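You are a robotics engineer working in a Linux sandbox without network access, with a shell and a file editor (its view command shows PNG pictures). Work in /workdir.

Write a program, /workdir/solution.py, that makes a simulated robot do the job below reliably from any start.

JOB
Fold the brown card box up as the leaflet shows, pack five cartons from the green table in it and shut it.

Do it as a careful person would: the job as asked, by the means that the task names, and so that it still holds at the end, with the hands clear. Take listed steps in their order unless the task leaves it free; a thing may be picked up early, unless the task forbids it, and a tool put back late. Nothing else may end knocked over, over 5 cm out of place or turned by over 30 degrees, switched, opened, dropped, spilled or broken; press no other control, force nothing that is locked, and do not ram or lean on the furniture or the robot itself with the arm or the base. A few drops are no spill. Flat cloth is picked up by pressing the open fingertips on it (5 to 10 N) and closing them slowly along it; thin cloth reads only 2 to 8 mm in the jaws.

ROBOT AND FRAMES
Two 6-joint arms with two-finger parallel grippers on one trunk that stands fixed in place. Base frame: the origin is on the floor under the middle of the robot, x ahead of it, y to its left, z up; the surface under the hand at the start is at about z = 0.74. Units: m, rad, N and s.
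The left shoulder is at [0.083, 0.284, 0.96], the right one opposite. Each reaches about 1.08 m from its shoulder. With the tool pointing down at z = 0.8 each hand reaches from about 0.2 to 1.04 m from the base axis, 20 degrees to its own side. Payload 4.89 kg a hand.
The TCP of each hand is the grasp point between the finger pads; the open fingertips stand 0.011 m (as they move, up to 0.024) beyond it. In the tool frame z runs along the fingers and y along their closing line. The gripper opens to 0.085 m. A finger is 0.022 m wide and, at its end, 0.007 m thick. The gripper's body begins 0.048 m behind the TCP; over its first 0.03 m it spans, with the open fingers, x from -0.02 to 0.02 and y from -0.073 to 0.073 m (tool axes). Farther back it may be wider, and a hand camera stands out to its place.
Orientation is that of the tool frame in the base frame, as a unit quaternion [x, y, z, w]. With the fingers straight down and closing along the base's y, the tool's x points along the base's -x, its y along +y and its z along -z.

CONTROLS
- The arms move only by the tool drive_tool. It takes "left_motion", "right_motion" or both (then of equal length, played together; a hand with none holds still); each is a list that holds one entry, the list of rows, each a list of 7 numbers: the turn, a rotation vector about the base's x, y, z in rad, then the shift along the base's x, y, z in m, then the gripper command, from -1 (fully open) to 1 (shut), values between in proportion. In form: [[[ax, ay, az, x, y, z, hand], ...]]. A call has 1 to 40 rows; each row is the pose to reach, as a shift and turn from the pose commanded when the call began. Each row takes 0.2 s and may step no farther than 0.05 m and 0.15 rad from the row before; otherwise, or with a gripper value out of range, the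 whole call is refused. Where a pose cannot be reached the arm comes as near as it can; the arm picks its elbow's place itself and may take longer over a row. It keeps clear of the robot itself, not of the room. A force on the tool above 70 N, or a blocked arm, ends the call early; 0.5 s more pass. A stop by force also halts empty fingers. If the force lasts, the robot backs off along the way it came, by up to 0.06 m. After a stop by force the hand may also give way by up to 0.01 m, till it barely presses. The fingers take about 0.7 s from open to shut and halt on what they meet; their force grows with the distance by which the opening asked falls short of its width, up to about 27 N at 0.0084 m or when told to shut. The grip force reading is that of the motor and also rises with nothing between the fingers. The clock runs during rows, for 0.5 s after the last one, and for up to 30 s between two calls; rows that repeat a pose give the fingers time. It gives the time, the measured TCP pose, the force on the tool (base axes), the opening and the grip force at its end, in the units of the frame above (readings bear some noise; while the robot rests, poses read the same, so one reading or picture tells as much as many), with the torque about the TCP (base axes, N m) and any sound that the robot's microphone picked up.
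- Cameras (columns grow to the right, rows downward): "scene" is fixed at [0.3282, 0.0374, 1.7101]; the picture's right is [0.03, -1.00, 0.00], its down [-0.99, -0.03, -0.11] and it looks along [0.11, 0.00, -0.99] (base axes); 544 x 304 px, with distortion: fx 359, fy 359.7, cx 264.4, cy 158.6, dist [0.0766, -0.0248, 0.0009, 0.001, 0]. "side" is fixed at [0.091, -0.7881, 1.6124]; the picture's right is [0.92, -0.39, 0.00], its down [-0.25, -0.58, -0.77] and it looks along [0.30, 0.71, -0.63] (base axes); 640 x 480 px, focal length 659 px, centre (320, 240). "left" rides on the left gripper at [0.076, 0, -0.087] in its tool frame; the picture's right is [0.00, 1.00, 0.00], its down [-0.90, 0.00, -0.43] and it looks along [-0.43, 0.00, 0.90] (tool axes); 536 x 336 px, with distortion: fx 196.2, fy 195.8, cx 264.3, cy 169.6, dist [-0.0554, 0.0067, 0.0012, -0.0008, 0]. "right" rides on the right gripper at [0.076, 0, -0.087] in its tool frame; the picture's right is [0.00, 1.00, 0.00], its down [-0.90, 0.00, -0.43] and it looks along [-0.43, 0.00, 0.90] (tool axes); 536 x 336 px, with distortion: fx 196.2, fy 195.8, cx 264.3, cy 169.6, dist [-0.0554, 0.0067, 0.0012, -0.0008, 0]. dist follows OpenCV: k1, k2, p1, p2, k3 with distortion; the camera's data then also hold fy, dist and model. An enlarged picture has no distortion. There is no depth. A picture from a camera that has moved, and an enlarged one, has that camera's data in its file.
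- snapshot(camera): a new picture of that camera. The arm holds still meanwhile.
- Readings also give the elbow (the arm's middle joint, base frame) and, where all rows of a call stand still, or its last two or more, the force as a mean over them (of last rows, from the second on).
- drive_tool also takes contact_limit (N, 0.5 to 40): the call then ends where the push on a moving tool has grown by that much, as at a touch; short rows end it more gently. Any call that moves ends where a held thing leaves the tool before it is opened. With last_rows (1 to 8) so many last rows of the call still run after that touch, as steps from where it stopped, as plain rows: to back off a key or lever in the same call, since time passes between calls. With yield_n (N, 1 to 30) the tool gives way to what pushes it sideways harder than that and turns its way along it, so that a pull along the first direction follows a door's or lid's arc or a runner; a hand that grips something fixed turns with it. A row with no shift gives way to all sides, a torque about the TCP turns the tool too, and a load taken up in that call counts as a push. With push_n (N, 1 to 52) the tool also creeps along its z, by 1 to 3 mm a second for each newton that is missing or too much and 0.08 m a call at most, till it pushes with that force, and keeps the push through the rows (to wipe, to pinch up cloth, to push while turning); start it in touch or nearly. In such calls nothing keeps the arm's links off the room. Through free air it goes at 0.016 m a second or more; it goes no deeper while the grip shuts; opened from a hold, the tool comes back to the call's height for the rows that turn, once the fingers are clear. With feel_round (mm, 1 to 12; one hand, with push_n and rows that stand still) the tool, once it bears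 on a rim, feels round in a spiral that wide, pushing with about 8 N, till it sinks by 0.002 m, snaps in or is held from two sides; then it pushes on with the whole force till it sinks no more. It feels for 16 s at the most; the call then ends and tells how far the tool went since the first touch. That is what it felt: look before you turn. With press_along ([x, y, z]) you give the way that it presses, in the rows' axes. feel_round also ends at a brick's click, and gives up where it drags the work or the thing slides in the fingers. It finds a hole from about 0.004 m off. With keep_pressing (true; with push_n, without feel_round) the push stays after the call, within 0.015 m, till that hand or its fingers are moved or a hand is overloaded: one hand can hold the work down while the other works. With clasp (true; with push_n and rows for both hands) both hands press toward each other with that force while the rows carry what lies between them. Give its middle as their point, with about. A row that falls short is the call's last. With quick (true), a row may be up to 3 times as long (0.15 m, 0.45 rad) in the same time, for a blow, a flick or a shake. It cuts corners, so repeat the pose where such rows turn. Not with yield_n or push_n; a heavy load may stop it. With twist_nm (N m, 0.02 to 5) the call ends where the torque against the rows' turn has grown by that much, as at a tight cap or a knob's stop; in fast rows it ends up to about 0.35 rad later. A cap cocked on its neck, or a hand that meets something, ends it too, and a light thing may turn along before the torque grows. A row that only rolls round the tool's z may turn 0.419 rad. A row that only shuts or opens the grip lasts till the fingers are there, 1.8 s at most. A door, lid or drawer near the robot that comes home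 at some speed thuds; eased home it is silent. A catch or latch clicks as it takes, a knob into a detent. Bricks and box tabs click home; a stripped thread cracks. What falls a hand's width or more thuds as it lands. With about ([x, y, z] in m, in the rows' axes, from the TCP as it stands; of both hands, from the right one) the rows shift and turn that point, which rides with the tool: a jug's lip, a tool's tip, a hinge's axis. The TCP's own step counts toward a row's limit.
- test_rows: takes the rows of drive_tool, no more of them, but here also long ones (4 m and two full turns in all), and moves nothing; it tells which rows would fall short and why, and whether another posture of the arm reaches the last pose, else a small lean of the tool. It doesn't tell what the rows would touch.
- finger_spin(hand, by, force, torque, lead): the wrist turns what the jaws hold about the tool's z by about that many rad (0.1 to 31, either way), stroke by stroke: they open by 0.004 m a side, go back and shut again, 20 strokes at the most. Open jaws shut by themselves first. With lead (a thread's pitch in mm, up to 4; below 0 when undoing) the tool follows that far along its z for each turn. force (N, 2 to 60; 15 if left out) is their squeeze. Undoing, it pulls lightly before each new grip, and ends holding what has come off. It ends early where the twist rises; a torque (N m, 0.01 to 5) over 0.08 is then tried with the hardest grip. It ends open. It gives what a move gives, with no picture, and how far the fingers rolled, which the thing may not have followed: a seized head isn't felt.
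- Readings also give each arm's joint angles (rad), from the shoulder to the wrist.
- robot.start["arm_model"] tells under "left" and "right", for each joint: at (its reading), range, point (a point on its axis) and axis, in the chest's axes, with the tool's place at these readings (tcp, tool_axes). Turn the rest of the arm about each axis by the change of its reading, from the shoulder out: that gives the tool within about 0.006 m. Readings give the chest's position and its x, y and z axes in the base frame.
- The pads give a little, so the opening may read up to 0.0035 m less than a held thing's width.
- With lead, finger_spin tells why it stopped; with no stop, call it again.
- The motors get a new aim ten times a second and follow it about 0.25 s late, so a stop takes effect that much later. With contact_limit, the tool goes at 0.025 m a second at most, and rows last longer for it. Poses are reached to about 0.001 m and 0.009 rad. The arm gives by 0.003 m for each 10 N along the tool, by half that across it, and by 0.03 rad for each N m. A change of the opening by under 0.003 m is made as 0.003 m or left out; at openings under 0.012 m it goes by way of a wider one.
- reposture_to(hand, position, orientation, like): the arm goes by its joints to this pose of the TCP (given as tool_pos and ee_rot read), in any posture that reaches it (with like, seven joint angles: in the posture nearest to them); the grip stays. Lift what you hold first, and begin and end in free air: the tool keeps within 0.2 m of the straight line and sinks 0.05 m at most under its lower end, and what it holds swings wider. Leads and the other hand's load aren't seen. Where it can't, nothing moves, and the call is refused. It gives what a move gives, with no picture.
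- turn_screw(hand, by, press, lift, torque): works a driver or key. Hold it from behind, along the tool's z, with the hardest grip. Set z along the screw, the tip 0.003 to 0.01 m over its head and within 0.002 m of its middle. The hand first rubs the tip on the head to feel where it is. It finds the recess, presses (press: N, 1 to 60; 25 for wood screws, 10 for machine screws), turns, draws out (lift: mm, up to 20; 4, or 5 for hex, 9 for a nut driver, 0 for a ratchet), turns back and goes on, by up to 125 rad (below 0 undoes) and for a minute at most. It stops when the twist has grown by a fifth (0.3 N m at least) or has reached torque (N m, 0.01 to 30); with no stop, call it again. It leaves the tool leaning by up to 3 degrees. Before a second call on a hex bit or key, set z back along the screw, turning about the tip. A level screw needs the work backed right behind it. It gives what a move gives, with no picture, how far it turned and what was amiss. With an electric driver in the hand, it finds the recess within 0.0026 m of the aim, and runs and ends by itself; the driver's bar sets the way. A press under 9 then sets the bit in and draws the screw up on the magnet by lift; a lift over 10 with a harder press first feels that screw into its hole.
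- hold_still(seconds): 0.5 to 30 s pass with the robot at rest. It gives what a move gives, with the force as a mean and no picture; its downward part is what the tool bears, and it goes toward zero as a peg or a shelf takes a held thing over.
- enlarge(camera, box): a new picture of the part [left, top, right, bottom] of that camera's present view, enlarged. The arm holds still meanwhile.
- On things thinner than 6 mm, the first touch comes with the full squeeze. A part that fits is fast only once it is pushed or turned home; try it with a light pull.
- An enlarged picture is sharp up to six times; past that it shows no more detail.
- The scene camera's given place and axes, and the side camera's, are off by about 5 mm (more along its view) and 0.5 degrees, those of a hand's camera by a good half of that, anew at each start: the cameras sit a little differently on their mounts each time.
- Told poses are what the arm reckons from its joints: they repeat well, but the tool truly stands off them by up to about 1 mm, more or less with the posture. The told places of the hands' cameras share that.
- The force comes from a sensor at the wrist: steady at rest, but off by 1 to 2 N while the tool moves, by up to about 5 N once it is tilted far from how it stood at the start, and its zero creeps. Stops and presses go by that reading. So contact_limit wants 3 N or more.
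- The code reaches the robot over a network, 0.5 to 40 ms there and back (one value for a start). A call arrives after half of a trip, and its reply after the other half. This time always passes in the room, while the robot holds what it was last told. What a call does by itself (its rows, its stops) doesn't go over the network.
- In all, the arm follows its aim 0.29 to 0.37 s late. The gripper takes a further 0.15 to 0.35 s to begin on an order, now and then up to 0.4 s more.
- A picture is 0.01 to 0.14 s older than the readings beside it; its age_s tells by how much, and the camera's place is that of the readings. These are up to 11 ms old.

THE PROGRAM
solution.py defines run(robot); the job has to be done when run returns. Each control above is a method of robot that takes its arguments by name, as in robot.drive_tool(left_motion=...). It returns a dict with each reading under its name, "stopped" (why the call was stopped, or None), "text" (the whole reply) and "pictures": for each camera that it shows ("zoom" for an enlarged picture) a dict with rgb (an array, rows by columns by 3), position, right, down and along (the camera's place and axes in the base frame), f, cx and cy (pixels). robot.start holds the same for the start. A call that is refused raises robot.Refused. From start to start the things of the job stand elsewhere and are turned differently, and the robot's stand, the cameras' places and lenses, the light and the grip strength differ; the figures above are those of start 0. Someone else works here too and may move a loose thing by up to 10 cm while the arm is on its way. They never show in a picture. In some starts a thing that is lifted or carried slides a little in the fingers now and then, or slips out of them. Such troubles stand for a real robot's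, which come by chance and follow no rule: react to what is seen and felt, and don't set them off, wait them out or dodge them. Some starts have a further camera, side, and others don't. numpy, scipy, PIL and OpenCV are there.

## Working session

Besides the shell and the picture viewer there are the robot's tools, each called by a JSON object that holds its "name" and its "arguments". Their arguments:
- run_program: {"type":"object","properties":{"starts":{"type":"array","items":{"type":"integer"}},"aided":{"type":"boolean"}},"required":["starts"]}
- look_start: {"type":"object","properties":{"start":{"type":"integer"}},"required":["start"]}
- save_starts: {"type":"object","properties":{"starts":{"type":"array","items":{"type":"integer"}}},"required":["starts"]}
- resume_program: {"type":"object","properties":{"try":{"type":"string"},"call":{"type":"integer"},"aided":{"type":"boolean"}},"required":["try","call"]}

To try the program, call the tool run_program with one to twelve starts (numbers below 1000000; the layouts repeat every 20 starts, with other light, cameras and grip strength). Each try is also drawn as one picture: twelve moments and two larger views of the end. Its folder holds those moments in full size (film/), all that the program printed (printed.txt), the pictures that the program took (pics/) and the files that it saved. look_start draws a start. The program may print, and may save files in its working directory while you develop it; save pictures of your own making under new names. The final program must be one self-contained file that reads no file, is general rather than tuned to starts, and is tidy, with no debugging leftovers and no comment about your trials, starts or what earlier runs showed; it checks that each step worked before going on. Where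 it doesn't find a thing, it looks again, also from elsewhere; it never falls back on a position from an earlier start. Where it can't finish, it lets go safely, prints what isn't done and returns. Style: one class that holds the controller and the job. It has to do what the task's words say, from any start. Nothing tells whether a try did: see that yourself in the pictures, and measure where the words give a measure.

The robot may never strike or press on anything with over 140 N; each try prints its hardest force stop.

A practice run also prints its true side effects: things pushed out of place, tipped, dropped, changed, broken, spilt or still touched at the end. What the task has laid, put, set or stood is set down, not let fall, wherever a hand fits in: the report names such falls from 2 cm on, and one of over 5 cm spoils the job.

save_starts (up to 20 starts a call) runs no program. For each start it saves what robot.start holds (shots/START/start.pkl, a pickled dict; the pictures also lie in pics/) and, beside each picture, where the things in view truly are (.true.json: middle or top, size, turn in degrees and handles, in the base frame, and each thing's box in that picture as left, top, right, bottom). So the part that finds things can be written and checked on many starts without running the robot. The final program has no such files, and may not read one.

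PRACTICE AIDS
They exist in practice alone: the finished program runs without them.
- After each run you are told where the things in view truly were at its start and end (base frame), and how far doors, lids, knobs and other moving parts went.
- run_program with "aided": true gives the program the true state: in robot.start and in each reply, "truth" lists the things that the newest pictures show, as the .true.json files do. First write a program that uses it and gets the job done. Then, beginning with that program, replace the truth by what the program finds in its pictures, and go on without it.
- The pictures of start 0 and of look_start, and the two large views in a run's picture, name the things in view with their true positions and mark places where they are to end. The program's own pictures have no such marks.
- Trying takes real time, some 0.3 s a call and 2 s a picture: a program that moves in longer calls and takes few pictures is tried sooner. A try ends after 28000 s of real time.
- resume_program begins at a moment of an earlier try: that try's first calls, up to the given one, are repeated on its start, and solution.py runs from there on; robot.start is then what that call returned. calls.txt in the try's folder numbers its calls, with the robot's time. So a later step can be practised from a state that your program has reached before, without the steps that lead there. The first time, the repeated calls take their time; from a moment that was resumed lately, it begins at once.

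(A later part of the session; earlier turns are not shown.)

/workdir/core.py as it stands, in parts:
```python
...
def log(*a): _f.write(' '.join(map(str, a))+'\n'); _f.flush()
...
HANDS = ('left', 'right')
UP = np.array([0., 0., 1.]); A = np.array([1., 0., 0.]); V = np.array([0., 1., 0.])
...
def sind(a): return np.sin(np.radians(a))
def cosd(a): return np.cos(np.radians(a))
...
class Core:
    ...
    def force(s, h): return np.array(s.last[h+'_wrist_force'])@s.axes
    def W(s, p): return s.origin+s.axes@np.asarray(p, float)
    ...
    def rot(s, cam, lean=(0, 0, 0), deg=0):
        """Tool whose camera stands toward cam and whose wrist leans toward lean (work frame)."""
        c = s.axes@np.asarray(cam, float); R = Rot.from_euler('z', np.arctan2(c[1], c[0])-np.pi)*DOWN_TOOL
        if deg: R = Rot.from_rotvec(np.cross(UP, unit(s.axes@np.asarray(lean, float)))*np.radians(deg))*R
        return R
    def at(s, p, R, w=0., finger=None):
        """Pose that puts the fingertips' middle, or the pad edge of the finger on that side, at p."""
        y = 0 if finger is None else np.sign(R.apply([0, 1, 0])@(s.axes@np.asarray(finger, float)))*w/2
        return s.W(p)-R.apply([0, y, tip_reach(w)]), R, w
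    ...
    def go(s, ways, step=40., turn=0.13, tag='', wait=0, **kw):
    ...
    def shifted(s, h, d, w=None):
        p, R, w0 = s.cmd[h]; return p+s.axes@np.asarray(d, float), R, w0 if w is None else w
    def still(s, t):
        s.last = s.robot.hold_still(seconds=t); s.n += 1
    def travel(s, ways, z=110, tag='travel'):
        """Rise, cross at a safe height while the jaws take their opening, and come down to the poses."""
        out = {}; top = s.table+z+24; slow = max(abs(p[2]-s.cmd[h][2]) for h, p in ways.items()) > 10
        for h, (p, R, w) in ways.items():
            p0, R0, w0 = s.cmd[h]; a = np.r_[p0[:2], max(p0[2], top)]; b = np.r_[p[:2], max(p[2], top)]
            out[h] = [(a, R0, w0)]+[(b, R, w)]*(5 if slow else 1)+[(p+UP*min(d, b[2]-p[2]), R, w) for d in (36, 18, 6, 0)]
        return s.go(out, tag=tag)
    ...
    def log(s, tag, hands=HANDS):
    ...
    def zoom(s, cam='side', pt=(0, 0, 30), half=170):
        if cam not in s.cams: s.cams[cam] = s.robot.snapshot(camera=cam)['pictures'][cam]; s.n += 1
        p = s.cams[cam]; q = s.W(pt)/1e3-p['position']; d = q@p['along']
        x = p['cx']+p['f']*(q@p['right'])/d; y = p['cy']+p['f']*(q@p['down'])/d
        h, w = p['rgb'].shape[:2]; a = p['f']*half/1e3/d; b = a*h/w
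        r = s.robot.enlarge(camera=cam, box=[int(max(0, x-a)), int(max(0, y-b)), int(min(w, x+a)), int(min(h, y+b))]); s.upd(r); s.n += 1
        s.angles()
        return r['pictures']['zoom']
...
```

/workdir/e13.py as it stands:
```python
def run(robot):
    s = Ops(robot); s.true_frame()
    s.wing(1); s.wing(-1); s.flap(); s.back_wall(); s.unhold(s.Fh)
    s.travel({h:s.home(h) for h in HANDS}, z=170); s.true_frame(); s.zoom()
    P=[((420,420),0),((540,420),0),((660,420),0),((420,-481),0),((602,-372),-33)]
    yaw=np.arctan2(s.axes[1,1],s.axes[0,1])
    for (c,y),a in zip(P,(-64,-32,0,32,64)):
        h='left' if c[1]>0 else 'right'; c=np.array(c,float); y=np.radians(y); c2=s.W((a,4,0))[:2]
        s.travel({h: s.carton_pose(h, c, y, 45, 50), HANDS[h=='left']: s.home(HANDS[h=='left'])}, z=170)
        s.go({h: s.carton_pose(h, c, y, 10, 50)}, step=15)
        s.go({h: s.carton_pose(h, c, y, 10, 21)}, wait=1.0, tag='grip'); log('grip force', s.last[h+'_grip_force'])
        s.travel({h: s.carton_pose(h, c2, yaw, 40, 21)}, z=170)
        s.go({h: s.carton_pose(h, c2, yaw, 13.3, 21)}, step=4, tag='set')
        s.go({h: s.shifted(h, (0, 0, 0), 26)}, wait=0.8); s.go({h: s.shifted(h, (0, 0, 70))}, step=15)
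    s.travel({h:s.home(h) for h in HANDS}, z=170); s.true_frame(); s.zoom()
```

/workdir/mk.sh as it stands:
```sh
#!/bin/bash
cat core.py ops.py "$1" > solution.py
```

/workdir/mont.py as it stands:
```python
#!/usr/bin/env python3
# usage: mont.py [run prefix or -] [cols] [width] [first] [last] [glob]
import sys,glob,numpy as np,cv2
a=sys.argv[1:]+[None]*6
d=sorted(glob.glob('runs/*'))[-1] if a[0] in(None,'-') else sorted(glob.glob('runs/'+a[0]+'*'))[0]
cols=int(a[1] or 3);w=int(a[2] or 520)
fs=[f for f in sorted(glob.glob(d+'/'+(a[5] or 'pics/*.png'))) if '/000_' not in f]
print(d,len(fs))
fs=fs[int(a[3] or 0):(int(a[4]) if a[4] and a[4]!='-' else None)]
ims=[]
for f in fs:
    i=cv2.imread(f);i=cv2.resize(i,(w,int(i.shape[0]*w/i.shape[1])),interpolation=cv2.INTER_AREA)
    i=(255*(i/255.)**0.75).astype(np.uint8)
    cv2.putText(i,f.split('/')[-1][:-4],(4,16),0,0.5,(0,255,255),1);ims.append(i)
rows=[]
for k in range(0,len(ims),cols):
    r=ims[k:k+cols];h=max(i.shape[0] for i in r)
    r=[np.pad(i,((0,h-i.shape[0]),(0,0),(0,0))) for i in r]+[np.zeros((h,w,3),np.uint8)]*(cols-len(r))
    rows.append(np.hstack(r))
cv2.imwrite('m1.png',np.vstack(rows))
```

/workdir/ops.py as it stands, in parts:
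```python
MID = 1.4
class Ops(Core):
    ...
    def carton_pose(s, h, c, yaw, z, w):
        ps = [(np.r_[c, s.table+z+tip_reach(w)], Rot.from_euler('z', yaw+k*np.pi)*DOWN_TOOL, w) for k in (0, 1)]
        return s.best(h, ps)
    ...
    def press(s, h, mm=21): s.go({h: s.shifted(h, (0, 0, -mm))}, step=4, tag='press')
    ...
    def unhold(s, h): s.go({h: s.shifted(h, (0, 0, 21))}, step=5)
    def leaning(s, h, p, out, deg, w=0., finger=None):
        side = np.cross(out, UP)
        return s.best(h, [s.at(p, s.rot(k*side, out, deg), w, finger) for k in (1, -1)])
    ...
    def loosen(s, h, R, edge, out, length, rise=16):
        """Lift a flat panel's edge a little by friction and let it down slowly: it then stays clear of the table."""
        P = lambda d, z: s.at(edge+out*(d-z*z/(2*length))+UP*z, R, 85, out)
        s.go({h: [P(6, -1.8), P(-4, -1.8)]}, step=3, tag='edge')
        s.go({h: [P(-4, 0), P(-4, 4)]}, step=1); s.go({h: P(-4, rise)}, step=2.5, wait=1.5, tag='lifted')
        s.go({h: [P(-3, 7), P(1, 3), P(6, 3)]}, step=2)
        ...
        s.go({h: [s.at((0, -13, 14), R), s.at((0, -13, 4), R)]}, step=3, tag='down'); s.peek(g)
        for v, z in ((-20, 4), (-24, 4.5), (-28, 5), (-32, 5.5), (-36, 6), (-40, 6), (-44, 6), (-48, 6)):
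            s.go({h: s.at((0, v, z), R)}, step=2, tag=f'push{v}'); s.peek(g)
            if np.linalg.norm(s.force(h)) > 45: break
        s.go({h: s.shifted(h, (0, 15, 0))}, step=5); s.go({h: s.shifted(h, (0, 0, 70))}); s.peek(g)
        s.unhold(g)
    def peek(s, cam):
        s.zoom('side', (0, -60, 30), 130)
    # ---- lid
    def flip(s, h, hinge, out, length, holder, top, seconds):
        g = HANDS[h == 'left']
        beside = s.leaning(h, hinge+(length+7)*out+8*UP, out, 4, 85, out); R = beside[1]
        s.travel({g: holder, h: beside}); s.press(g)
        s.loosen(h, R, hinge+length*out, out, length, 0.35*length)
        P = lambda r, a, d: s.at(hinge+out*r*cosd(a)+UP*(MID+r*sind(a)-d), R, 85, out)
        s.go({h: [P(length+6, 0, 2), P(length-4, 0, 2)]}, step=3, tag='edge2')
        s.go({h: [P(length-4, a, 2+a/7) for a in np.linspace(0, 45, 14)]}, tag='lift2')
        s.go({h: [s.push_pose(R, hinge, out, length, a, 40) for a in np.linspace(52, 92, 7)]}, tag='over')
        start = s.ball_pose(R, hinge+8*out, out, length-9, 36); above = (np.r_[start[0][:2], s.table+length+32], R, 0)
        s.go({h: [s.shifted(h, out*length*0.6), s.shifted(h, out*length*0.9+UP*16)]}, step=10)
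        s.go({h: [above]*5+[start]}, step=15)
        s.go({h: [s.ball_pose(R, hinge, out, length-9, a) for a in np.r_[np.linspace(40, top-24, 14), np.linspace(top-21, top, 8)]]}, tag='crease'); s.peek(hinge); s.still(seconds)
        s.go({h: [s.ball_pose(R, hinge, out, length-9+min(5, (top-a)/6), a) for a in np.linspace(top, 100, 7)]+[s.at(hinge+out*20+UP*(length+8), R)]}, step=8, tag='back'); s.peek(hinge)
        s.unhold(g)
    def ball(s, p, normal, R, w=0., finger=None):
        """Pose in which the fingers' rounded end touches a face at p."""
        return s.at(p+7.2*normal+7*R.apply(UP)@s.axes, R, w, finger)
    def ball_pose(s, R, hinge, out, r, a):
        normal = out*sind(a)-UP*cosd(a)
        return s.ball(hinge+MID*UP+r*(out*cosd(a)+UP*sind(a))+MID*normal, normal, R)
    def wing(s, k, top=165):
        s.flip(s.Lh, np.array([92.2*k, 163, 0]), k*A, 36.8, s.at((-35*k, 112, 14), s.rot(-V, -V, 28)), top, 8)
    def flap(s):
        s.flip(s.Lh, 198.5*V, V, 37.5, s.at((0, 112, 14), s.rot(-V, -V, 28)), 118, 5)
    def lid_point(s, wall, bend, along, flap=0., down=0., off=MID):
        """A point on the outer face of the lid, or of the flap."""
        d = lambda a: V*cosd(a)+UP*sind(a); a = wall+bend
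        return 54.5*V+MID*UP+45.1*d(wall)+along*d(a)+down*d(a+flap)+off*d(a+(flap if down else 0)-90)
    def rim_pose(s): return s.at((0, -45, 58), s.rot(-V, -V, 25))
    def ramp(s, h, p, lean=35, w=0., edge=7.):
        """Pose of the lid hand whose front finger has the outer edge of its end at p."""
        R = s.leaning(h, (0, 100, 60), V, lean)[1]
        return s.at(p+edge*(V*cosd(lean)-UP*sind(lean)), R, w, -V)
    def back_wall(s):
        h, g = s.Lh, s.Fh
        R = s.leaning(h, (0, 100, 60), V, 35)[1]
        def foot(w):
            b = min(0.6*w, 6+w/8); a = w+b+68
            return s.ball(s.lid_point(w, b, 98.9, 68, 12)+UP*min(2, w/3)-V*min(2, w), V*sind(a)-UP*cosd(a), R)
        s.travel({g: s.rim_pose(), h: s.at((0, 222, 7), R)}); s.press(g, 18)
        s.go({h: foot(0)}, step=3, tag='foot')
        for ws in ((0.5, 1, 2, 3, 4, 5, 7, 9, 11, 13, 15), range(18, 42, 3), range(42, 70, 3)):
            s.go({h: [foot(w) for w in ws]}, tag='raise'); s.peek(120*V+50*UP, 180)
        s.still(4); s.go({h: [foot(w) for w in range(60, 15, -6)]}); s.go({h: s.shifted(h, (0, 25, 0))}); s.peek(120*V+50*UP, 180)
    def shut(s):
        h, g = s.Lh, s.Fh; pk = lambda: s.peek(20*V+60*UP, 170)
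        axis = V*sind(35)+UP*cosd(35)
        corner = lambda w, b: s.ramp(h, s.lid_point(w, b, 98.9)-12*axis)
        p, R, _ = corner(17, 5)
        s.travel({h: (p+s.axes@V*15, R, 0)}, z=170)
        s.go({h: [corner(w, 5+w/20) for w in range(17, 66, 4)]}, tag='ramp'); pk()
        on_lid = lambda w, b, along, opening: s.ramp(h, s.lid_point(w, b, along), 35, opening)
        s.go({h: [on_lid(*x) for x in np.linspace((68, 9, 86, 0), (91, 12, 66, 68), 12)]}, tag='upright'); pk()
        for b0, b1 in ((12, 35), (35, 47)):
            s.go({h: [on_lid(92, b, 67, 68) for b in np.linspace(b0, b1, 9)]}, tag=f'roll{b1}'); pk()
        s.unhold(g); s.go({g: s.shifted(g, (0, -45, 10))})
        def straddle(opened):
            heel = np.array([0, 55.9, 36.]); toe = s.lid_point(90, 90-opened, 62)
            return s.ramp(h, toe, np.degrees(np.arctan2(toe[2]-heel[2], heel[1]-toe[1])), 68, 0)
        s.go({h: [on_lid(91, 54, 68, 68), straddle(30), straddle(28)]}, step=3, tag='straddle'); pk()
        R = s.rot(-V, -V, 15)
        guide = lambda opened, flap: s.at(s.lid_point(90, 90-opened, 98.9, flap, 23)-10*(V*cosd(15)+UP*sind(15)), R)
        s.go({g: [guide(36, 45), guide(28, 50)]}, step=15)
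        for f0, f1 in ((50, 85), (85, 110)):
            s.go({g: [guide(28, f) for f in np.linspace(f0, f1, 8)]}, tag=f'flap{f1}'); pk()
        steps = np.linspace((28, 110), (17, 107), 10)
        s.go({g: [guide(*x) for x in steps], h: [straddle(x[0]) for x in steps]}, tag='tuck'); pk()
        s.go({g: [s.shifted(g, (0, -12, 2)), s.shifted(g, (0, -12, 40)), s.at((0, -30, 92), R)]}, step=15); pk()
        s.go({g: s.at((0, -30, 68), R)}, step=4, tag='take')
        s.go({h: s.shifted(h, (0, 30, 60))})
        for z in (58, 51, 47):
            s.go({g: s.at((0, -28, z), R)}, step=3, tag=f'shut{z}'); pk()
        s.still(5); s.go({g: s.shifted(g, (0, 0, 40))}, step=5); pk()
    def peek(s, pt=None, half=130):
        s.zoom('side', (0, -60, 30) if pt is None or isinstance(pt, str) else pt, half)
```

View /workdir/m1.png

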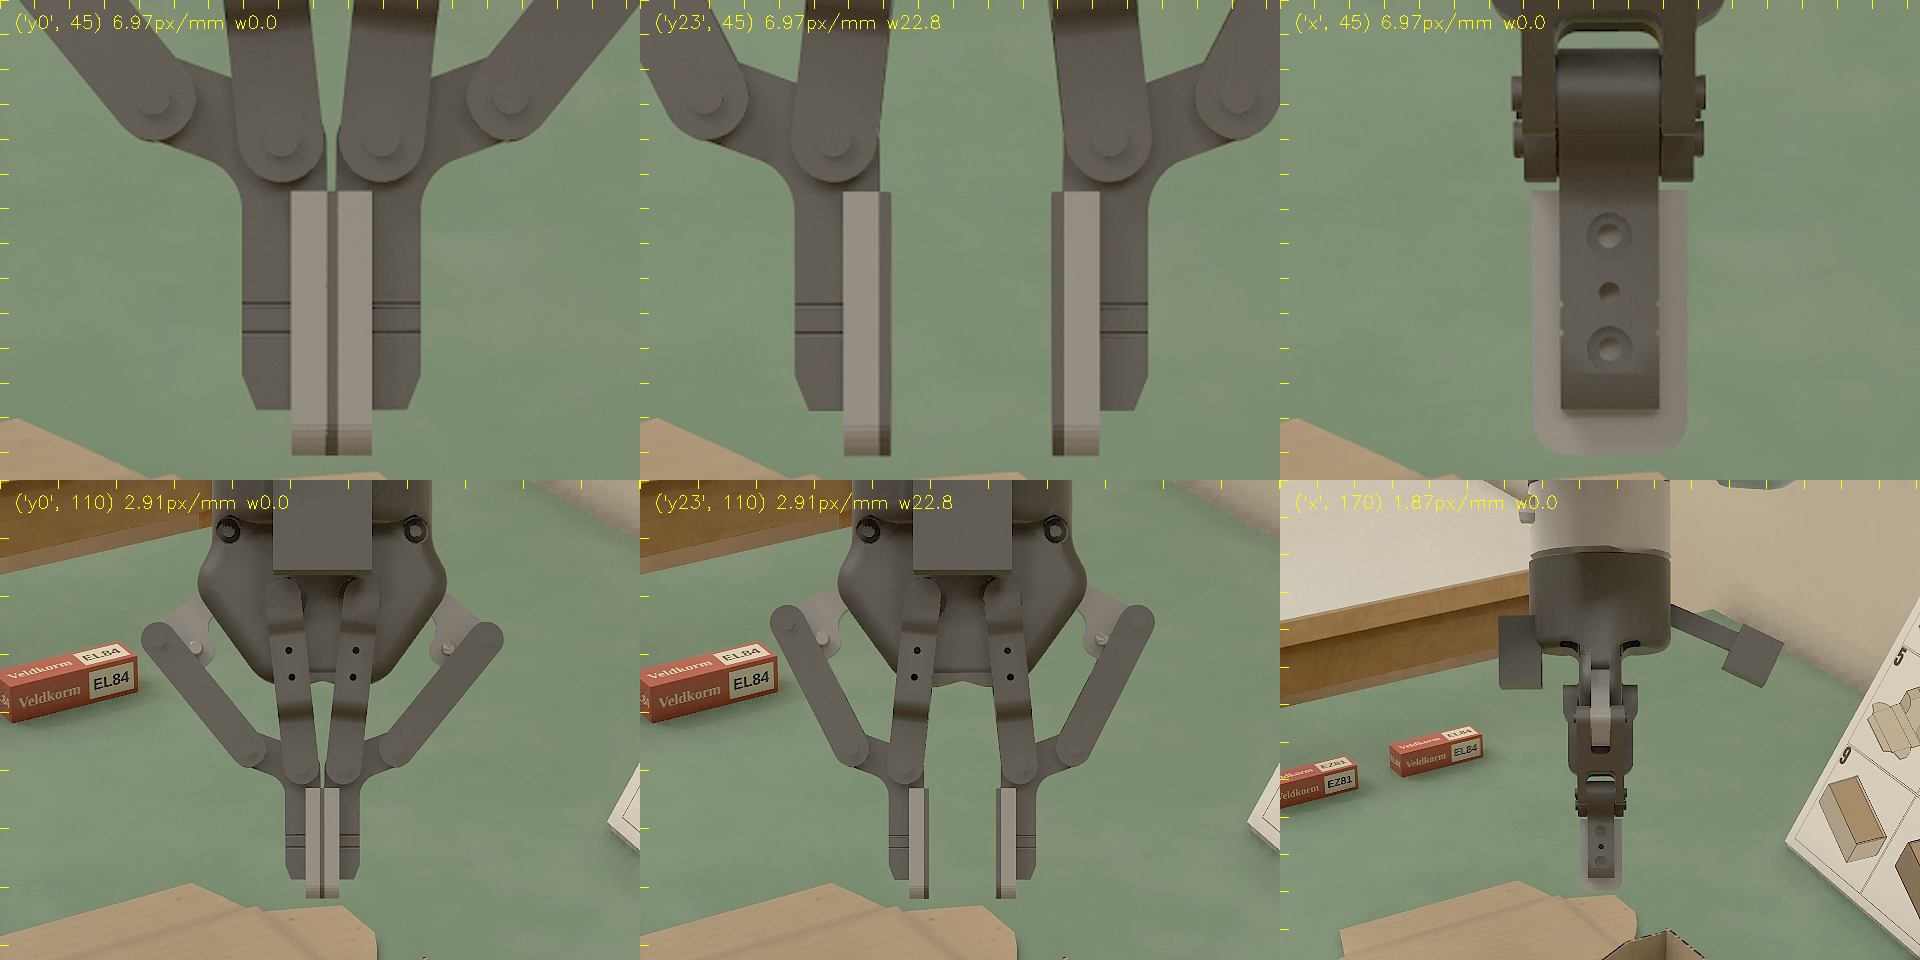

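```bash
cd /workdir
python3 - <<'E'
s=open('ops.py').read()
i=s.index("    # ---- lid")
s=s[:i]+'''    # ---- lid
    def flip(s, h, hinge, out, length, holder, top, seconds):
        g = HANDS[h == 'left']
        beside = s.leaning(h, hinge+(length+7)*out+8*UP, out, 4, 85, out); R = beside[1]
        s.travel({g: holder, h: beside}); s.press(g)
        s.loosen(h, R, hinge+length*out, out, length, 0.35*length)
        def P(a, gap=0):
            squeeze = np.interp(a, [0, 25, 50], [4, 3.5, 0]); below = np.interp(a, [0, 32, 55], [2, 2.5, 9])
            return s.at(hinge+out*(length*cosd(a)+MID*sind(a)-squeeze+gap)+UP*(MID+length*sind(a)-below), R, 85, out)
        s.go({h: [P(0, 10), P(0)]}, step=3, tag='edge2')
        s.go({h: [P(a) for a in (1, 2, 3.5, 5, 7, *range(10, 56, 3))]}, tag='lift2')
        s.go({h: s.shifted(h, (0, 0, 0), 55)}, wait=1.6, tag='over'); s.peek(hinge)
        start = s.on_panel(R, hinge+12*out, out, length-13, 40); above = (np.r_[start[0][:2], s.table+length+32], R, 0)
        s.go({h: [s.shifted(h, out*20), s.shifted(h, out*20+UP*(length-8))]}, step=10)
        s.go({h: [above]*5+[start]}, step=15)
        s.go({h: [s.on_panel(R, hinge, out, length-13, a) for a in np.r_[np.linspace(45, top-24, 14), np.linspace(top-21, top, 8)]]}, tag='crease'); s.peek(hinge); s.still(seconds)
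        s.go({h: [s.on_panel(R, hinge, out, length-13+min(12, (top-a)/4), a) for a in np.linspace(top, 100, 7)]+[s.at(hinge+out*20+UP*(length+8), R)]}, step=8, tag='back'); s.peek(hinge)
        s.unhold(g)
    def touch(s, p, normal, R, w=0., finger=None):
        """Pose in which the shut fingers' end, centred over p, just touches the face through p."""
        hull = np.array([(6.5, 5.8, 0), (9.7, 5.8, 1.3), (11, 5.8, 4.5), (7, 10.8, 6.5), (7, 12.8, 11.5)])
        n = R.inv().apply(s.axes@normal)
        return s.at(p+normal*max(hull@[abs(n[0]), abs(n[1]), n[2]]), R, w, finger)
    def on_panel(s, R, hinge, out, r, a):
        normal = out*sind(a)-UP*cosd(a); p, R, w = s.touch(hinge+MID*UP+r*(out*cosd(a)+UP*sind(a))+MID*normal, normal, R)
        return np.r_[p[:2], max(p[2], s.table+27)], R, w
    def wing(s, k, top=165):
        s.flip(s.Lh, np.array([92.2*k, 163, 0]), k*A, 36.8, s.at((-35*k, 112, 14), s.rot(-V, -V, 28)), top, 8)
    def flap(s):
        s.flip(s.Lh, 198.5*V, V, 37.5, s.at((0, 110, 14), s.rot(-V, -V, 30)), 116, 5)
    def lid_point(s, wall, bend, along, flap=0., down=0.):
        """A point on the outer face of the lid, or of the flap, and that face's normal."""
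        d = lambda a: V*cosd(a)+UP*sind(a); a = wall+bend; normal = d(a+(flap if down else 0)-90)
        return 54.5*V+MID*UP+45.1*d(wall)+along*d(a)+down*d(a+flap)+MID*normal, normal
    def rim_pose(s): return s.at((0, -46, 58), s.rot(-V, -V, 25))
    def back_wall(s):
        h, g = s.Lh, s.Fh; R = s.rot(V, V, 35)
        def foot(w):
            p, normal = s.lid_point(w, min(0.6*w, 6+w/8), 98.9, 67, 11)
            return s.touch(p+UP*min(2, w/3)-V*min(2, w), normal, R)
        s.travel({g: s.rim_pose(), h: s.at((0, 226, 8), R)}); s.press(g, 18)
        s.go({h: foot(0)}, step=3, tag='foot')
        for ws in ((0.5, 1, 2, 3, 4, 5, 7, 9, 11, 13, 15), range(18, 42, 3), range(42, 70, 3)):
            s.go({h: [foot(w) for w in ws]}, tag='raise'); s.peek(120*V+50*UP, 180)
        s.still(4); s.go({h: [s.touch(*s.lid_point(w, 6+w/8, 98.9, 67, 13), R) for w in range(60, 39, -5)]}); s.go({h: s.shifted(h, (0, 60, 0))}, step=12); s.peek(120*V+50*UP, 180)
    def shut(s):
        h, g = s.Lh, s.Fh; pk = lambda: s.peek(20*V+60*UP, 170)
        tilted = lambda lean: s.leaning(h, (0, 100, 60), V, lean)[1]
        R = tilted(35); axis = V*sind(35)+UP*cosd(35); across = V*cosd(35)-UP*sind(35)
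        corner = lambda w, b: s.at(s.lid_point(w, b, 98.9)[0]-22*axis+12.8*across, R)
        p, R, _ = corner(19, 5)
        s.travel({g: s.rim_pose(), h: (p+s.axes@V*20, R, 0)}, z=170); s.press(g, 18)
        s.go({h: [corner(w, 5+w/20) for w in range(19, 70, 4)]}, tag='ramp'); pk()
        on_lid = lambda w, b, along, opening: s.touch(*s.lid_point(w, b, along), R, opening, -V)
        s.go({h: [on_lid(*x, 0) for x in np.linspace((72, 9, 74), (85, 10, 66), 6)]}, tag='upright'); pk()
        s.go({h: [on_lid(85, 10, 66, w) for w in np.linspace(0, 68, 12)]}, wait=0.6, tag='opened'); pk()
        for b0, b1 in ((12, 35), (35, 47)):
            s.go({h: [on_lid(92, b, 66, 68) for b in np.linspace(b0, b1, 9)]}, tag=f'roll{b1}'); pk()
        s.unhold(g); s.go({g: s.shifted(g, (0, -45, 10))})
        def straddle(opened):
            heel = np.array([0, 55.9, 36.]); toe = s.lid_point(90, 90-opened, 62)[0]
            return s.at(toe, tilted(np.degrees(np.arctan2(toe[2]-heel[2], heel[1]-toe[1]))), 68, -V)
        s.go({h: [on_lid(91, 54, 64, 68), straddle(30), straddle(28)]}, step=3, tag='straddle'); pk()
        R2 = s.rot(-V, -V, 15)
        guide = lambda opened, flap: s.touch(*s.lid_point(90, 90-opened, 98.9, flap, np.interp(flap-opened, [20, 75], [24, 27])), R2)
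        s.go({g: [s.at((0, -95, 100), R2), guide(33, 45), guide(28, 55)]}, step=15)
        for f0, f1 in ((55, 85), (85, 110)):
            s.go({g: [guide(28, f) for f in np.linspace(f0, f1, 8)]}, tag=f'flap{f1}'); pk()
        steps = np.linspace((28, 110), (19, 107), 10)
        s.go({g: [guide(*x) for x in steps], h: [straddle(x[0]) for x in steps]}, tag='tuck'); pk()
        s.go({g: [s.shifted(g, (0, -12, 2)), s.shifted(g, (0, -12, 40)), s.at((0, -30, 92), R2)]}, step=15); pk()
        s.go({g: s.at((0, -30, 70), R2)}, step=4, tag='take')
        s.go({h: s.shifted(h, (0, 30, 60))})
        for z in (58, 51, 47):
            s.go({g: s.at((0, -28, z), R2)}, step=3, tag=f'shut{z}'); pk()
        s.still(5); s.go({g: s.shifted(g, (0, 0, 40))}, step=5); pk()
    def peek(s, pt=None, half=130):
        s.zoom('side', (0, -60, 30) if pt is None or isinstance(pt, str) else pt, half)
'''
open('ops.py','w').write(s)
s=open('e13.py').read()
s=s.replace("for (c,y),a in zip(P,(-64,-32,0,32,64)):","for (c,y),a,a2 in zip(P,(-62,-24,14.5,38.5,62),(-62,-24,0,23.5,62)):")
s=s.replace("s.go({h: s.carton_pose(h, c2, yaw, 13.3, 21)}, step=4, tag='set')","s.go({h: [s.carton_pose(h, c2, yaw, 14.5, 21)]+[s.carton_pose(h, s.W((a2,4,0))[:2], yaw, z, 21) for z in (14.5,13)]}, step=4, tag='set')")
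open('e13.py','w').write(s)
E
./mk.sh e13.py
```

```text
(no output)
```

{"name": "resume_program", "arguments": {"try": "027_start14", "call": 162, "aided": true}}

```text
start 14: the program ran to its end; ended at 641 s after 111 calls; force stops 0; side effects: none; picture: runs/031_start14/film.png
truly, at the start (base frame, m): brown card box middle [0.545, -0.071, 0.741], turned -86.0 degrees; carton middle [0.485, 0.217, 0.751], turned -31.0 degrees; brown card box inside top [0.546, -0.071, 0.743], turned -86.0 degrees; carton middle [0.656, 0.24, 0.751], turned -30.0 degrees; carton middle [0.602, -0.372, 0.751], turned -33.0 degrees; carton middle [0.624, -0.258, 0.751], turned 27.0 degrees; carton middle [0.653, 0.136, 0.751], turned -16.0 degrees; brown card box left side middle [0.537, 0.047, 0.741], turned to 0.0 degrees (shut 90.0, open 0.0); brown card box left back ear middle [0.613, 0.052, 0.741], turned to 0.0 degrees (shut 90.0, open 0.0); brown card box left front ear middle [0.457, 0.042, 0.741], turned to -0.0 degrees (shut 90.0, open 0.0); brown card box left lid wing middle [0.689, 0.046, 0.741], turned to 0.0 degrees (shut 90.0, open 0.0); brown card box back wall middle [0.622, -0.066, 0.741], turned to -0.0 degrees (shut 90.0, open 0.0); brown card box front wall middle [0.467, -0.076, 0.741], turned to -0.0 degrees (shut 90.0, open 0.0); brown card box right back ear middle [0.629, -0.185, 0.741], turned to 0.0 degrees (shut 90.0, open 0.0); brown card box wall top middle [0.442, -0.078, 0.741], turned to -0.0 degrees (shut 90.0, open 0.0); brown card box right lid wing middle [0.703, -0.169, 0.741], turned to 0.0 degrees (shut 90.0, open 0.0)
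truly, at the end (base frame, m): brown card box middle [0.537, -0.04, 0.741], turned -1.0 degrees; carton middle [0.561, -0.036, 0.754], turned 89.0 degrees; brown card box inside top [0.537, -0.038, 0.743], turned -1.0 degrees; carton middle [0.475, -0.035, 0.754], turned -91.0 degrees; carton middle [0.499, -0.034, 0.754], turned -93.0 degrees; carton middle [0.522, -0.035, 0.754], turned -92.0 degrees; carton middle [0.599, -0.037, 0.754], turned 89.0 degrees; brown card box lid flap middle [0.541, 0.161, 0.784], turned to 67.1 degrees (shut 90.0, open 0.0); brown card box left lid wing middle [0.432, 0.112, 0.759], turned to 0.3 degrees (shut 90.0, open 0.0); brown card box wall top middle [0.536, -0.091, 0.787], turned to 85.2 degrees (shut 90.0, open 0.0); brown card box lid middle [0.54, 0.108, 0.758], turned to -1.4 degrees (shut 90.0, open 0.0); brown card box front wall middle [0.536, -0.095, 0.764], turned to 89.4 degrees (shut 90.0, open 0.0); brown card box inner wall middle [0.536, -0.088, 0.765], turned to 93.8 degrees (shut 90.0, open 0.0); brown card box right lid wing middle [0.631, 0.106, 0.775], turned to 93.8 degrees (shut 90.0, open 0.0); brown card box left side middle [0.44, -0.038, 0.764], turned to 89.2 degrees (shut 90.0, open 0.0); brown card box back wall middle [0.538, 0.037, 0.746], turned to 11.0 degrees (shut 90.0, open 0.0)
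truly, parts that move: brown card box left side turns from 90 (shut) to 0 (open) degrees: 0 at the start, 0 to 89.3 on the way, 89.2 at the end; brown card box left back ear turns from 90 (shut) to 0 (open) degrees: 0 at the start, 0 to 88.8 on the way, 88.7 at the end; brown card box left front ear turns from 90 (shut) to 0 (open) degrees: -0 at the start, -0 to -0 on the way, -0 at the end; brown card box left lid wing turns from 90 (shut) to 0 (open) degrees: 0 at the start, 0 to 14.1 on the way, 0.3 at the end; brown card box back wall turns from 90 (shut) to 0 (open) degrees: -0 at the start, -0.1 to 11 on the way, 11 at the end; brown card box front wall turns from 90 (shut) to 0 (open) degrees: -0 at the start, -0 to 90.6 on the way, 89.4 at the end; brown card box right back ear turns from 90 (shut) to 0 (open) degrees: 0 at the start, 0 to 88 on the way, 87.9 at the end; brown card box wall top turns from 90 (shut) to 0 (open) degrees: -0 at the start, -0 to 85.2 on the way, 85.2 at the end
```

```bash
cd /workdir; ./lg | grep -v -e edge -e lifted -e 'press |' -e '[0-9]  |' -e grip -e travel | cut -c1-200; ./mont.py - 4 400 8 - 'pics/*zoom.png'
```

```text
frame [535.7 -40.3] 89.25
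#9 t=379 lift2 |l [74 163 27] e[2.0 -0.3 1.9] F[7.2 -0.0 2.6] w85.1 |r F[-6 -5 34]
#10 t=382 over |l [72 162 18] F[4.2 -0.1 2.3] w55.9 |r F[-6 -5 33]
     ('[0 0 2]', -1.0, 0) iw=94 lbe=89 ls=89 rbe=88 rlw=77
#15 t=392 crease |l [70 162 10] F[2.4 0.2 3.4] w0.0 |r F[-6 -4 33]
     ('[0 0 2]', -1.0, 0) iw=94 lbe=89 ls=89 rbe=88 rlw=164
#18 t=404 back |l [112 162 44] F[1.1 -0.8 0.2] w0.0 |r F[-6 -4 34]
     ('[0 0 2]', -1.0, 0) iw=94 lbe=89 ls=89 rbe=88 rlw=94
#28 t=429 lift2 |l [-73 162 26] F[0.8 -0.1 -0.1] w84.7 |r F[-4 -3 31]
#29 t=432 over |l [-72 162 17] F[0.9 0.3 0.2] w54.7 |r F[-4 -3 31]
     ('[1 1 2]', -1.0, 0) iw=94 lbe=89 rbe=88 rlw=94 rs=89
#33 t=442 crease |l [-70 163 11] F[0.5 -0.3 0.2] w0.0 |r F[-4 -3 30]
     ('[1 1 2]', -1.0, 0) iw=94 lbe=89 rbe=88 rlw=94 rs=89
#36 t=454 back |l [-112 163 45] F[1.0 0.0 0.0] w0.0 |r F[-3 -3 30]
     ('[1 1 2]', -1.0, 0) iw=94 lbe=89 rbe=88 rlw=94 rs=89
#46 t=481 lift2 |l [0 182 28] e[0.3 2.8 1.8] F[1.6 9.4 1.7] w85.5 |r F[-4 -9 32]
#47 t=484 over |l [0 179 19] e[-0.0 1.1 1.7] F[1.0 3.9 3.0] w56.2 |r F[-4 -9 32]
     ('[1 -2 2]', -1.0, 0) lbe=89 ls=89 flap=73 rbe=88 rlw=94 rs=89
#51 t=494 crease |l [0 196 27] e[0.3 1.6 0.3] F[0.5 6.8 0.7] w0.0 |r F[-3 -9 32]
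     ('[2 -2 1]', -1.0, 0) lbe=89 ls=89 lid=9 flap=116 rbe=88 rlw=94 rs=89
#54 t=502 back |l [1 219 45] F[0.9 -0.5 -0.1] w0.0 |r F[-3 -8 31]
     ('[2 -2 2]', -1.0, 0) lbe=89 ls=89 flap=67 rbe=88 rlw=94 rs=89
#59 t=513 foot |l [-1 213 8] F[-0.7 1.8 -1.0] w0.0 |r F[-5 -2 28]
#60 t=516 raise |l [-0 196 65] F[1.1 2.3 -1.3] w0.0 |r F[-4 -4 28]
     ('[1 -1 3]', -1.0, 2) fw=91 iw=94 ls=89 lid=10 flap=77 rlw=94 rs=89 wt=85
#62 t=518 raise |l [-0 151 120] F[-0.1 1.3 -1.1] w0.0 |r F[-3 -3 28]
     ('[1 0 3]', -1.0, 2) fw=90 iw=94 ls=89 lid=13 flap=77 rlw=94 rs=89 wt=85
#64 t=521 raise |l [-0 71 151] F[0.2 0.0 -1.0] w0.0 |r F[-3 -2 27]
     ('[1 0 2]', -1.0, 0) bw=11 fw=89 iw=94 lbe=89 ls=89 rbe=88 rs=89 wt=85
     ('[1 0 2]', -1.0, 0) fw=89 iw=94 lbe=89 ls=89 flap=67 rbe=88 rs=89 wt=85
frame [536.9 -39.9] 88.95
     ('[0 -0 1]', -1.0, 0) bw=11 fw=89 iw=94 ls=89 flap=67 rlw=94 wt=85
#78 t=550 set |l [-61 3 13] F[0.9 -0.5 0.5] w22.8
#85 t=570 set |l [-24 4 13] F[1.2 -0.2 0.1] w22.8
#92 t=591 set |l [1 4 13] F[1.2 -0.1 -0.3] w22.8
#99 t=611 set |r [23 4 13] F[1.4 -0.2 -0.1] w22.8
#106 t=632 set |r [62 4 13] F[0.4 -0.8 0.3] w22.8
frame [536.9 -39.9] 88.95
     ('[0 -0 1]', -1.0, 0) bw=11 fw=89 iw=94 ls=89 flap=67 rlw=94 wt=85
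runs/031_start14 16
```

View /workdir/m1.png

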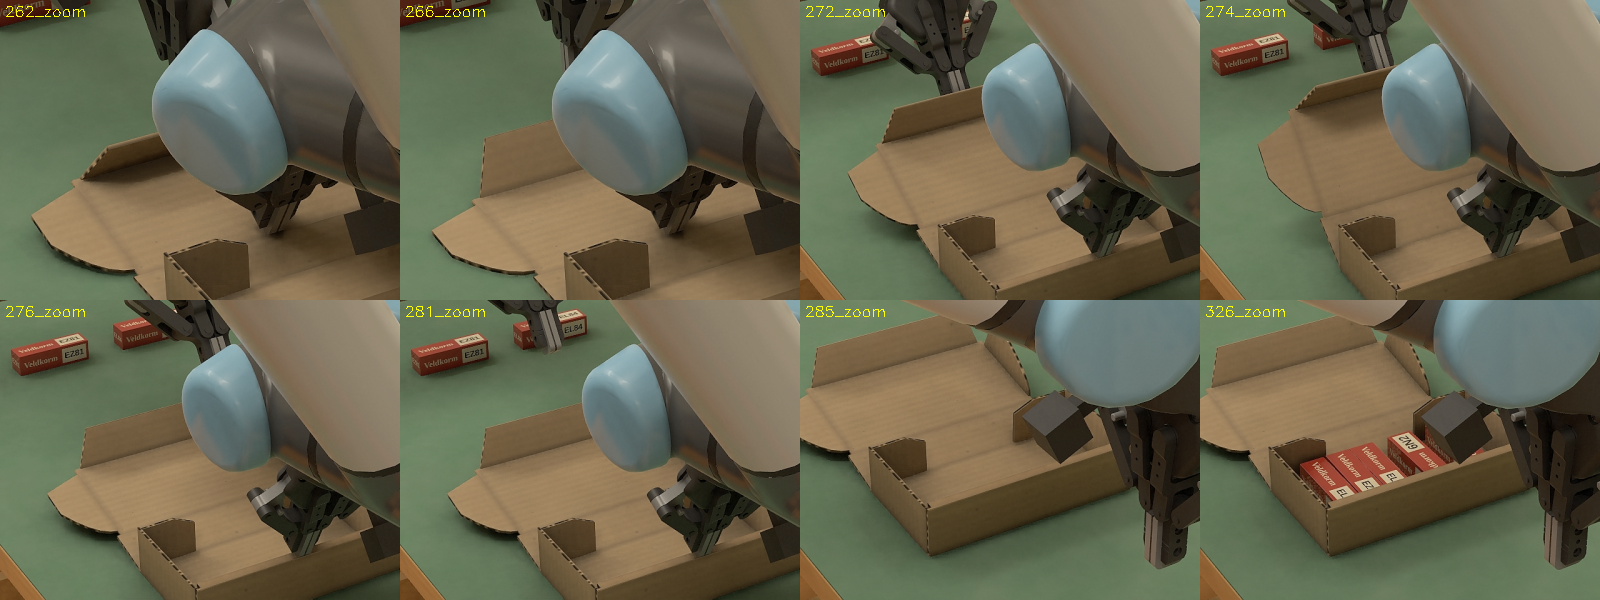

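```bash
cd /workdir
python3 - <<'E'
s=open('ops.py').read()
i=s.index("    def flip(s"); j=s.index("        s.go({h: s.shifted(h, (0, 0, 0), 55)}")
s=s[:i]+'''    def catch(s, h, R, edge, out, length):
        """Press on a flat panel's edge, lift it by friction and let it down: it then stays clear of the table."""
        free = s.force(h)@out; shift = 0.
        P = lambda d, z: s.at(edge+out*(shift+d-z*z/(2*length))+UP*z, R, 85, out)
        s.go({h: [P(6, -1.8), P(-3, -1.8)]}, step=3, tag='edge')
        for _ in range(4):
            miss = 12-(s.force(h)@out-free)
            if abs(miss) < 2: break
            shift -= np.clip(miss/3, -3, 3); s.go({h: P(-3, -1.8)}, step=1.5, tag='edge+')
        s.go({h: [P(-3, 0), P(-3, 4)]}, step=1); s.go({h: P(-3, min(16, 0.35*length))}, step=2.5, wait=1.5, tag='lifted')
        s.go({h: [P(-2, 7), P(2, 3), P(7, 3)]}, step=2); log('shift', shift)
        return shift+0.7
    def flip(s, h, hinge, out, length, holder, top, seconds):
        g = HANDS[h == 'left']
        beside = s.leaning(h, hinge+(length+7)*out+8*UP, out, 4, 85, out); R = beside[1]
        s.travel({g: holder, h: beside}); s.press(g, 23)
        hinge = hinge+out*s.catch(h, R, hinge+length*out, out, length)
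        def P(a, gap=0):
            squeeze = np.interp(a, [0, 25, 50], [4, 3.5, 0]); below = np.interp(a, [0, 32, 55], [2, 2.5, 9])
            return s.at(hinge+out*(length*cosd(a)+MID*sind(a)-squeeze+gap)+UP*(MID+length*sind(a)-below), R, 85, out)
        s.go({h: [P(0, 10), P(0)]}, step=3, tag='edge2')
        s.go({h: [P(a) for a in (1, 2, 3.5, 5, 7, *range(10, 26, 3))]}, tag='lift2')
        s.go({h: [P(a) for a in range(28, 56, 3)]}, tag='lift3')
'''+s[j:]
i=s.index("    def back_wall(s)"); j=s.index("    def shut(s)")
s=s[:i]+'''    def back_wall(s):
        h, g = s.Lh, s.Fh; d = lambda a: V*cosd(a)+UP*sind(a)
        def grasp(w, opening=0., out=0.):
            bend = min(0.6*w, 9); flap = 67-min(w/3, 15); p, normal = s.lid_point(w, bend, 98.9, flap, 20+out)
            return s.at(p-MID*normal, s.leaning(h, (0, 150, 60), V, 90-w-bend-flap+1e-6)[1], opening)
        s.travel({g: s.rim_pose(), h: grasp(0, 34, 24)}); s.press(g, 18)
        s.go({h: grasp(0, 34, 3)}, step=8); s.go({h: grasp(0)}, wait=1.2, tag='pinch')
        s.go({h: [grasp(w) for w in range(2, 56, 3)]}, tag='raise'); s.peek(120*V+50*UP, 180)
        s.still(5); s.go({h: [grasp(w) for w in range(50, 28, -4)]}, tag='down'); s.peek(120*V+50*UP, 180)
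        s.go({h: s.shifted(h, (0, 0, 0), 40)}, wait=1.2); s.go({h: grasp(28, 40, 60)}, step=15); s.peek(120*V+50*UP, 180)
'''+s[j:]
open('ops.py','w').write(s)
E
./mk.sh e13.py
```

```text
(no output)
```

{"name": "resume_program", "arguments": {"try": "027_start14", "call": 162, "aided": true}}

```text
start 14: the program ran to its end; ended at 641 s after 117 calls; force stops 0; side effects: none; picture: runs/032_start14/film.png
truly, at the start (base frame, m): brown card box middle [0.545, -0.071, 0.741], turned -86.0 degrees; carton middle [0.485, 0.217, 0.751], turned -31.0 degrees; brown card box inside top [0.546, -0.071, 0.743], turned -86.0 degrees; carton middle [0.656, 0.24, 0.751], turned -30.0 degrees; carton middle [0.602, -0.372, 0.751], turned -33.0 degrees; carton middle [0.624, -0.258, 0.751], turned 27.0 degrees; carton middle [0.653, 0.136, 0.751], turned -16.0 degrees; brown card box left side middle [0.537, 0.047, 0.741], turned to 0.0 degrees (shut 90.0, open 0.0); brown card box left back ear middle [0.613, 0.052, 0.741], turned to 0.0 degrees (shut 90.0, open 0.0); brown card box left front ear middle [0.457, 0.042, 0.741], turned to -0.0 degrees (shut 90.0, open 0.0); brown card box left lid wing middle [0.689, 0.046, 0.741], turned to 0.0 degrees (shut 90.0, open 0.0); brown card box back wall middle [0.622, -0.066, 0.741], turned to -0.0 degrees (shut 90.0, open 0.0); brown card box front wall middle [0.467, -0.076, 0.741], turned to -0.0 degrees (shut 90.0, open 0.0); brown card box right back ear middle [0.629, -0.185, 0.741], turned to 0.0 degrees (shut 90.0, open 0.0); brown card box wall top middle [0.442, -0.078, 0.741], turned to -0.0 degrees (shut 90.0, open 0.0); brown card box right lid wing middle [0.703, -0.169, 0.741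], turned to 0.0 degrees (shut 90.0, open 0.0)
truly, at the end (base frame, m): brown card box middle [0.538, -0.04, 0.741], turned -1.0 degrees; carton middle [0.562, -0.036, 0.754], turned 89.0 degrees; brown card box inside top [0.538, -0.038, 0.743], turned -1.0 degrees; carton middle [0.476, -0.034, 0.754], turned -91.0 degrees; carton middle [0.5, -0.036, 0.754], turned -90.0 degrees; carton middle [0.523, -0.036, 0.754], turned -90.0 degrees; carton middle [0.6, -0.037, 0.754], turned 89.0 degrees; brown card box lid flap middle [0.541, 0.148, 0.817], turned to 59.7 degrees (shut 90.0, open 0.0); brown card box left lid wing middle [0.45, 0.099, 0.795], turned to 96.3 degrees (shut 90.0, open 0.0); brown card box lid middle [0.54, 0.101, 0.779], turned to 0.5 degrees (shut 90.0, open 0.0); brown card box wall top middle [0.537, -0.092, 0.787], turned to 85.2 degrees (shut 90.0, open 0.0); brown card box front wall middle [0.537, -0.095, 0.764], turned to 89.4 degrees (shut 90.0, open 0.0); brown card box inner wall middle [0.537, -0.088, 0.765], turned to 93.8 degrees (shut 90.0, open 0.0); brown card box right lid wing middle [0.63, 0.096, 0.795], turned to 97.0 degrees (shut 90.0, open 0.0); brown card box left side middle [0.441, -0.038, 0.764], turned to 89.2 degrees (shut 90.0, open 0.0); brown card box back wall middle [0.539, 0.035, 0.75], turned to 23.3 degrees (shut 90.0, open 0.0)
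truly, parts that move: brown card box left side turns from 90 (shut) to 0 (open) degrees: 0 at the start, 0 to 89.3 on the way, 89.2 at the end; brown card box left back ear turns from 90 (shut) to 0 (open) degrees: 0 at the start, 0 to 88.8 on the way, 88.7 at the end; brown card box left front ear turns from 90 (shut) to 0 (open) degrees: -0 at the start, -0 to -0 on the way, -0 at the end; brown card box left lid wing turns from 90 (shut) to 0 (open) degrees: 0 at the start, 0 to 161.8 on the way, 96.3 at the end; brown card box back wall turns from 90 (shut) to 0 (open) degrees: -0 at the start, -0.1 to 23.3 on the way, 23.3 at the end; brown card box front wall turns from 90 (shut) to 0 (open) degrees: -0 at the start, -0 to 89.8 on the way, 89.4 at the end; brown card box right back ear turns from 90 (shut) to 0 (open) degrees: 0 at the start, 0 to 88 on the way, 87.9 at the end; brown card box wall top turns from 90 (shut) to 0 (open) degrees: -0 at the start, -0 to 85.2 on the way, 85.2 at the end
```

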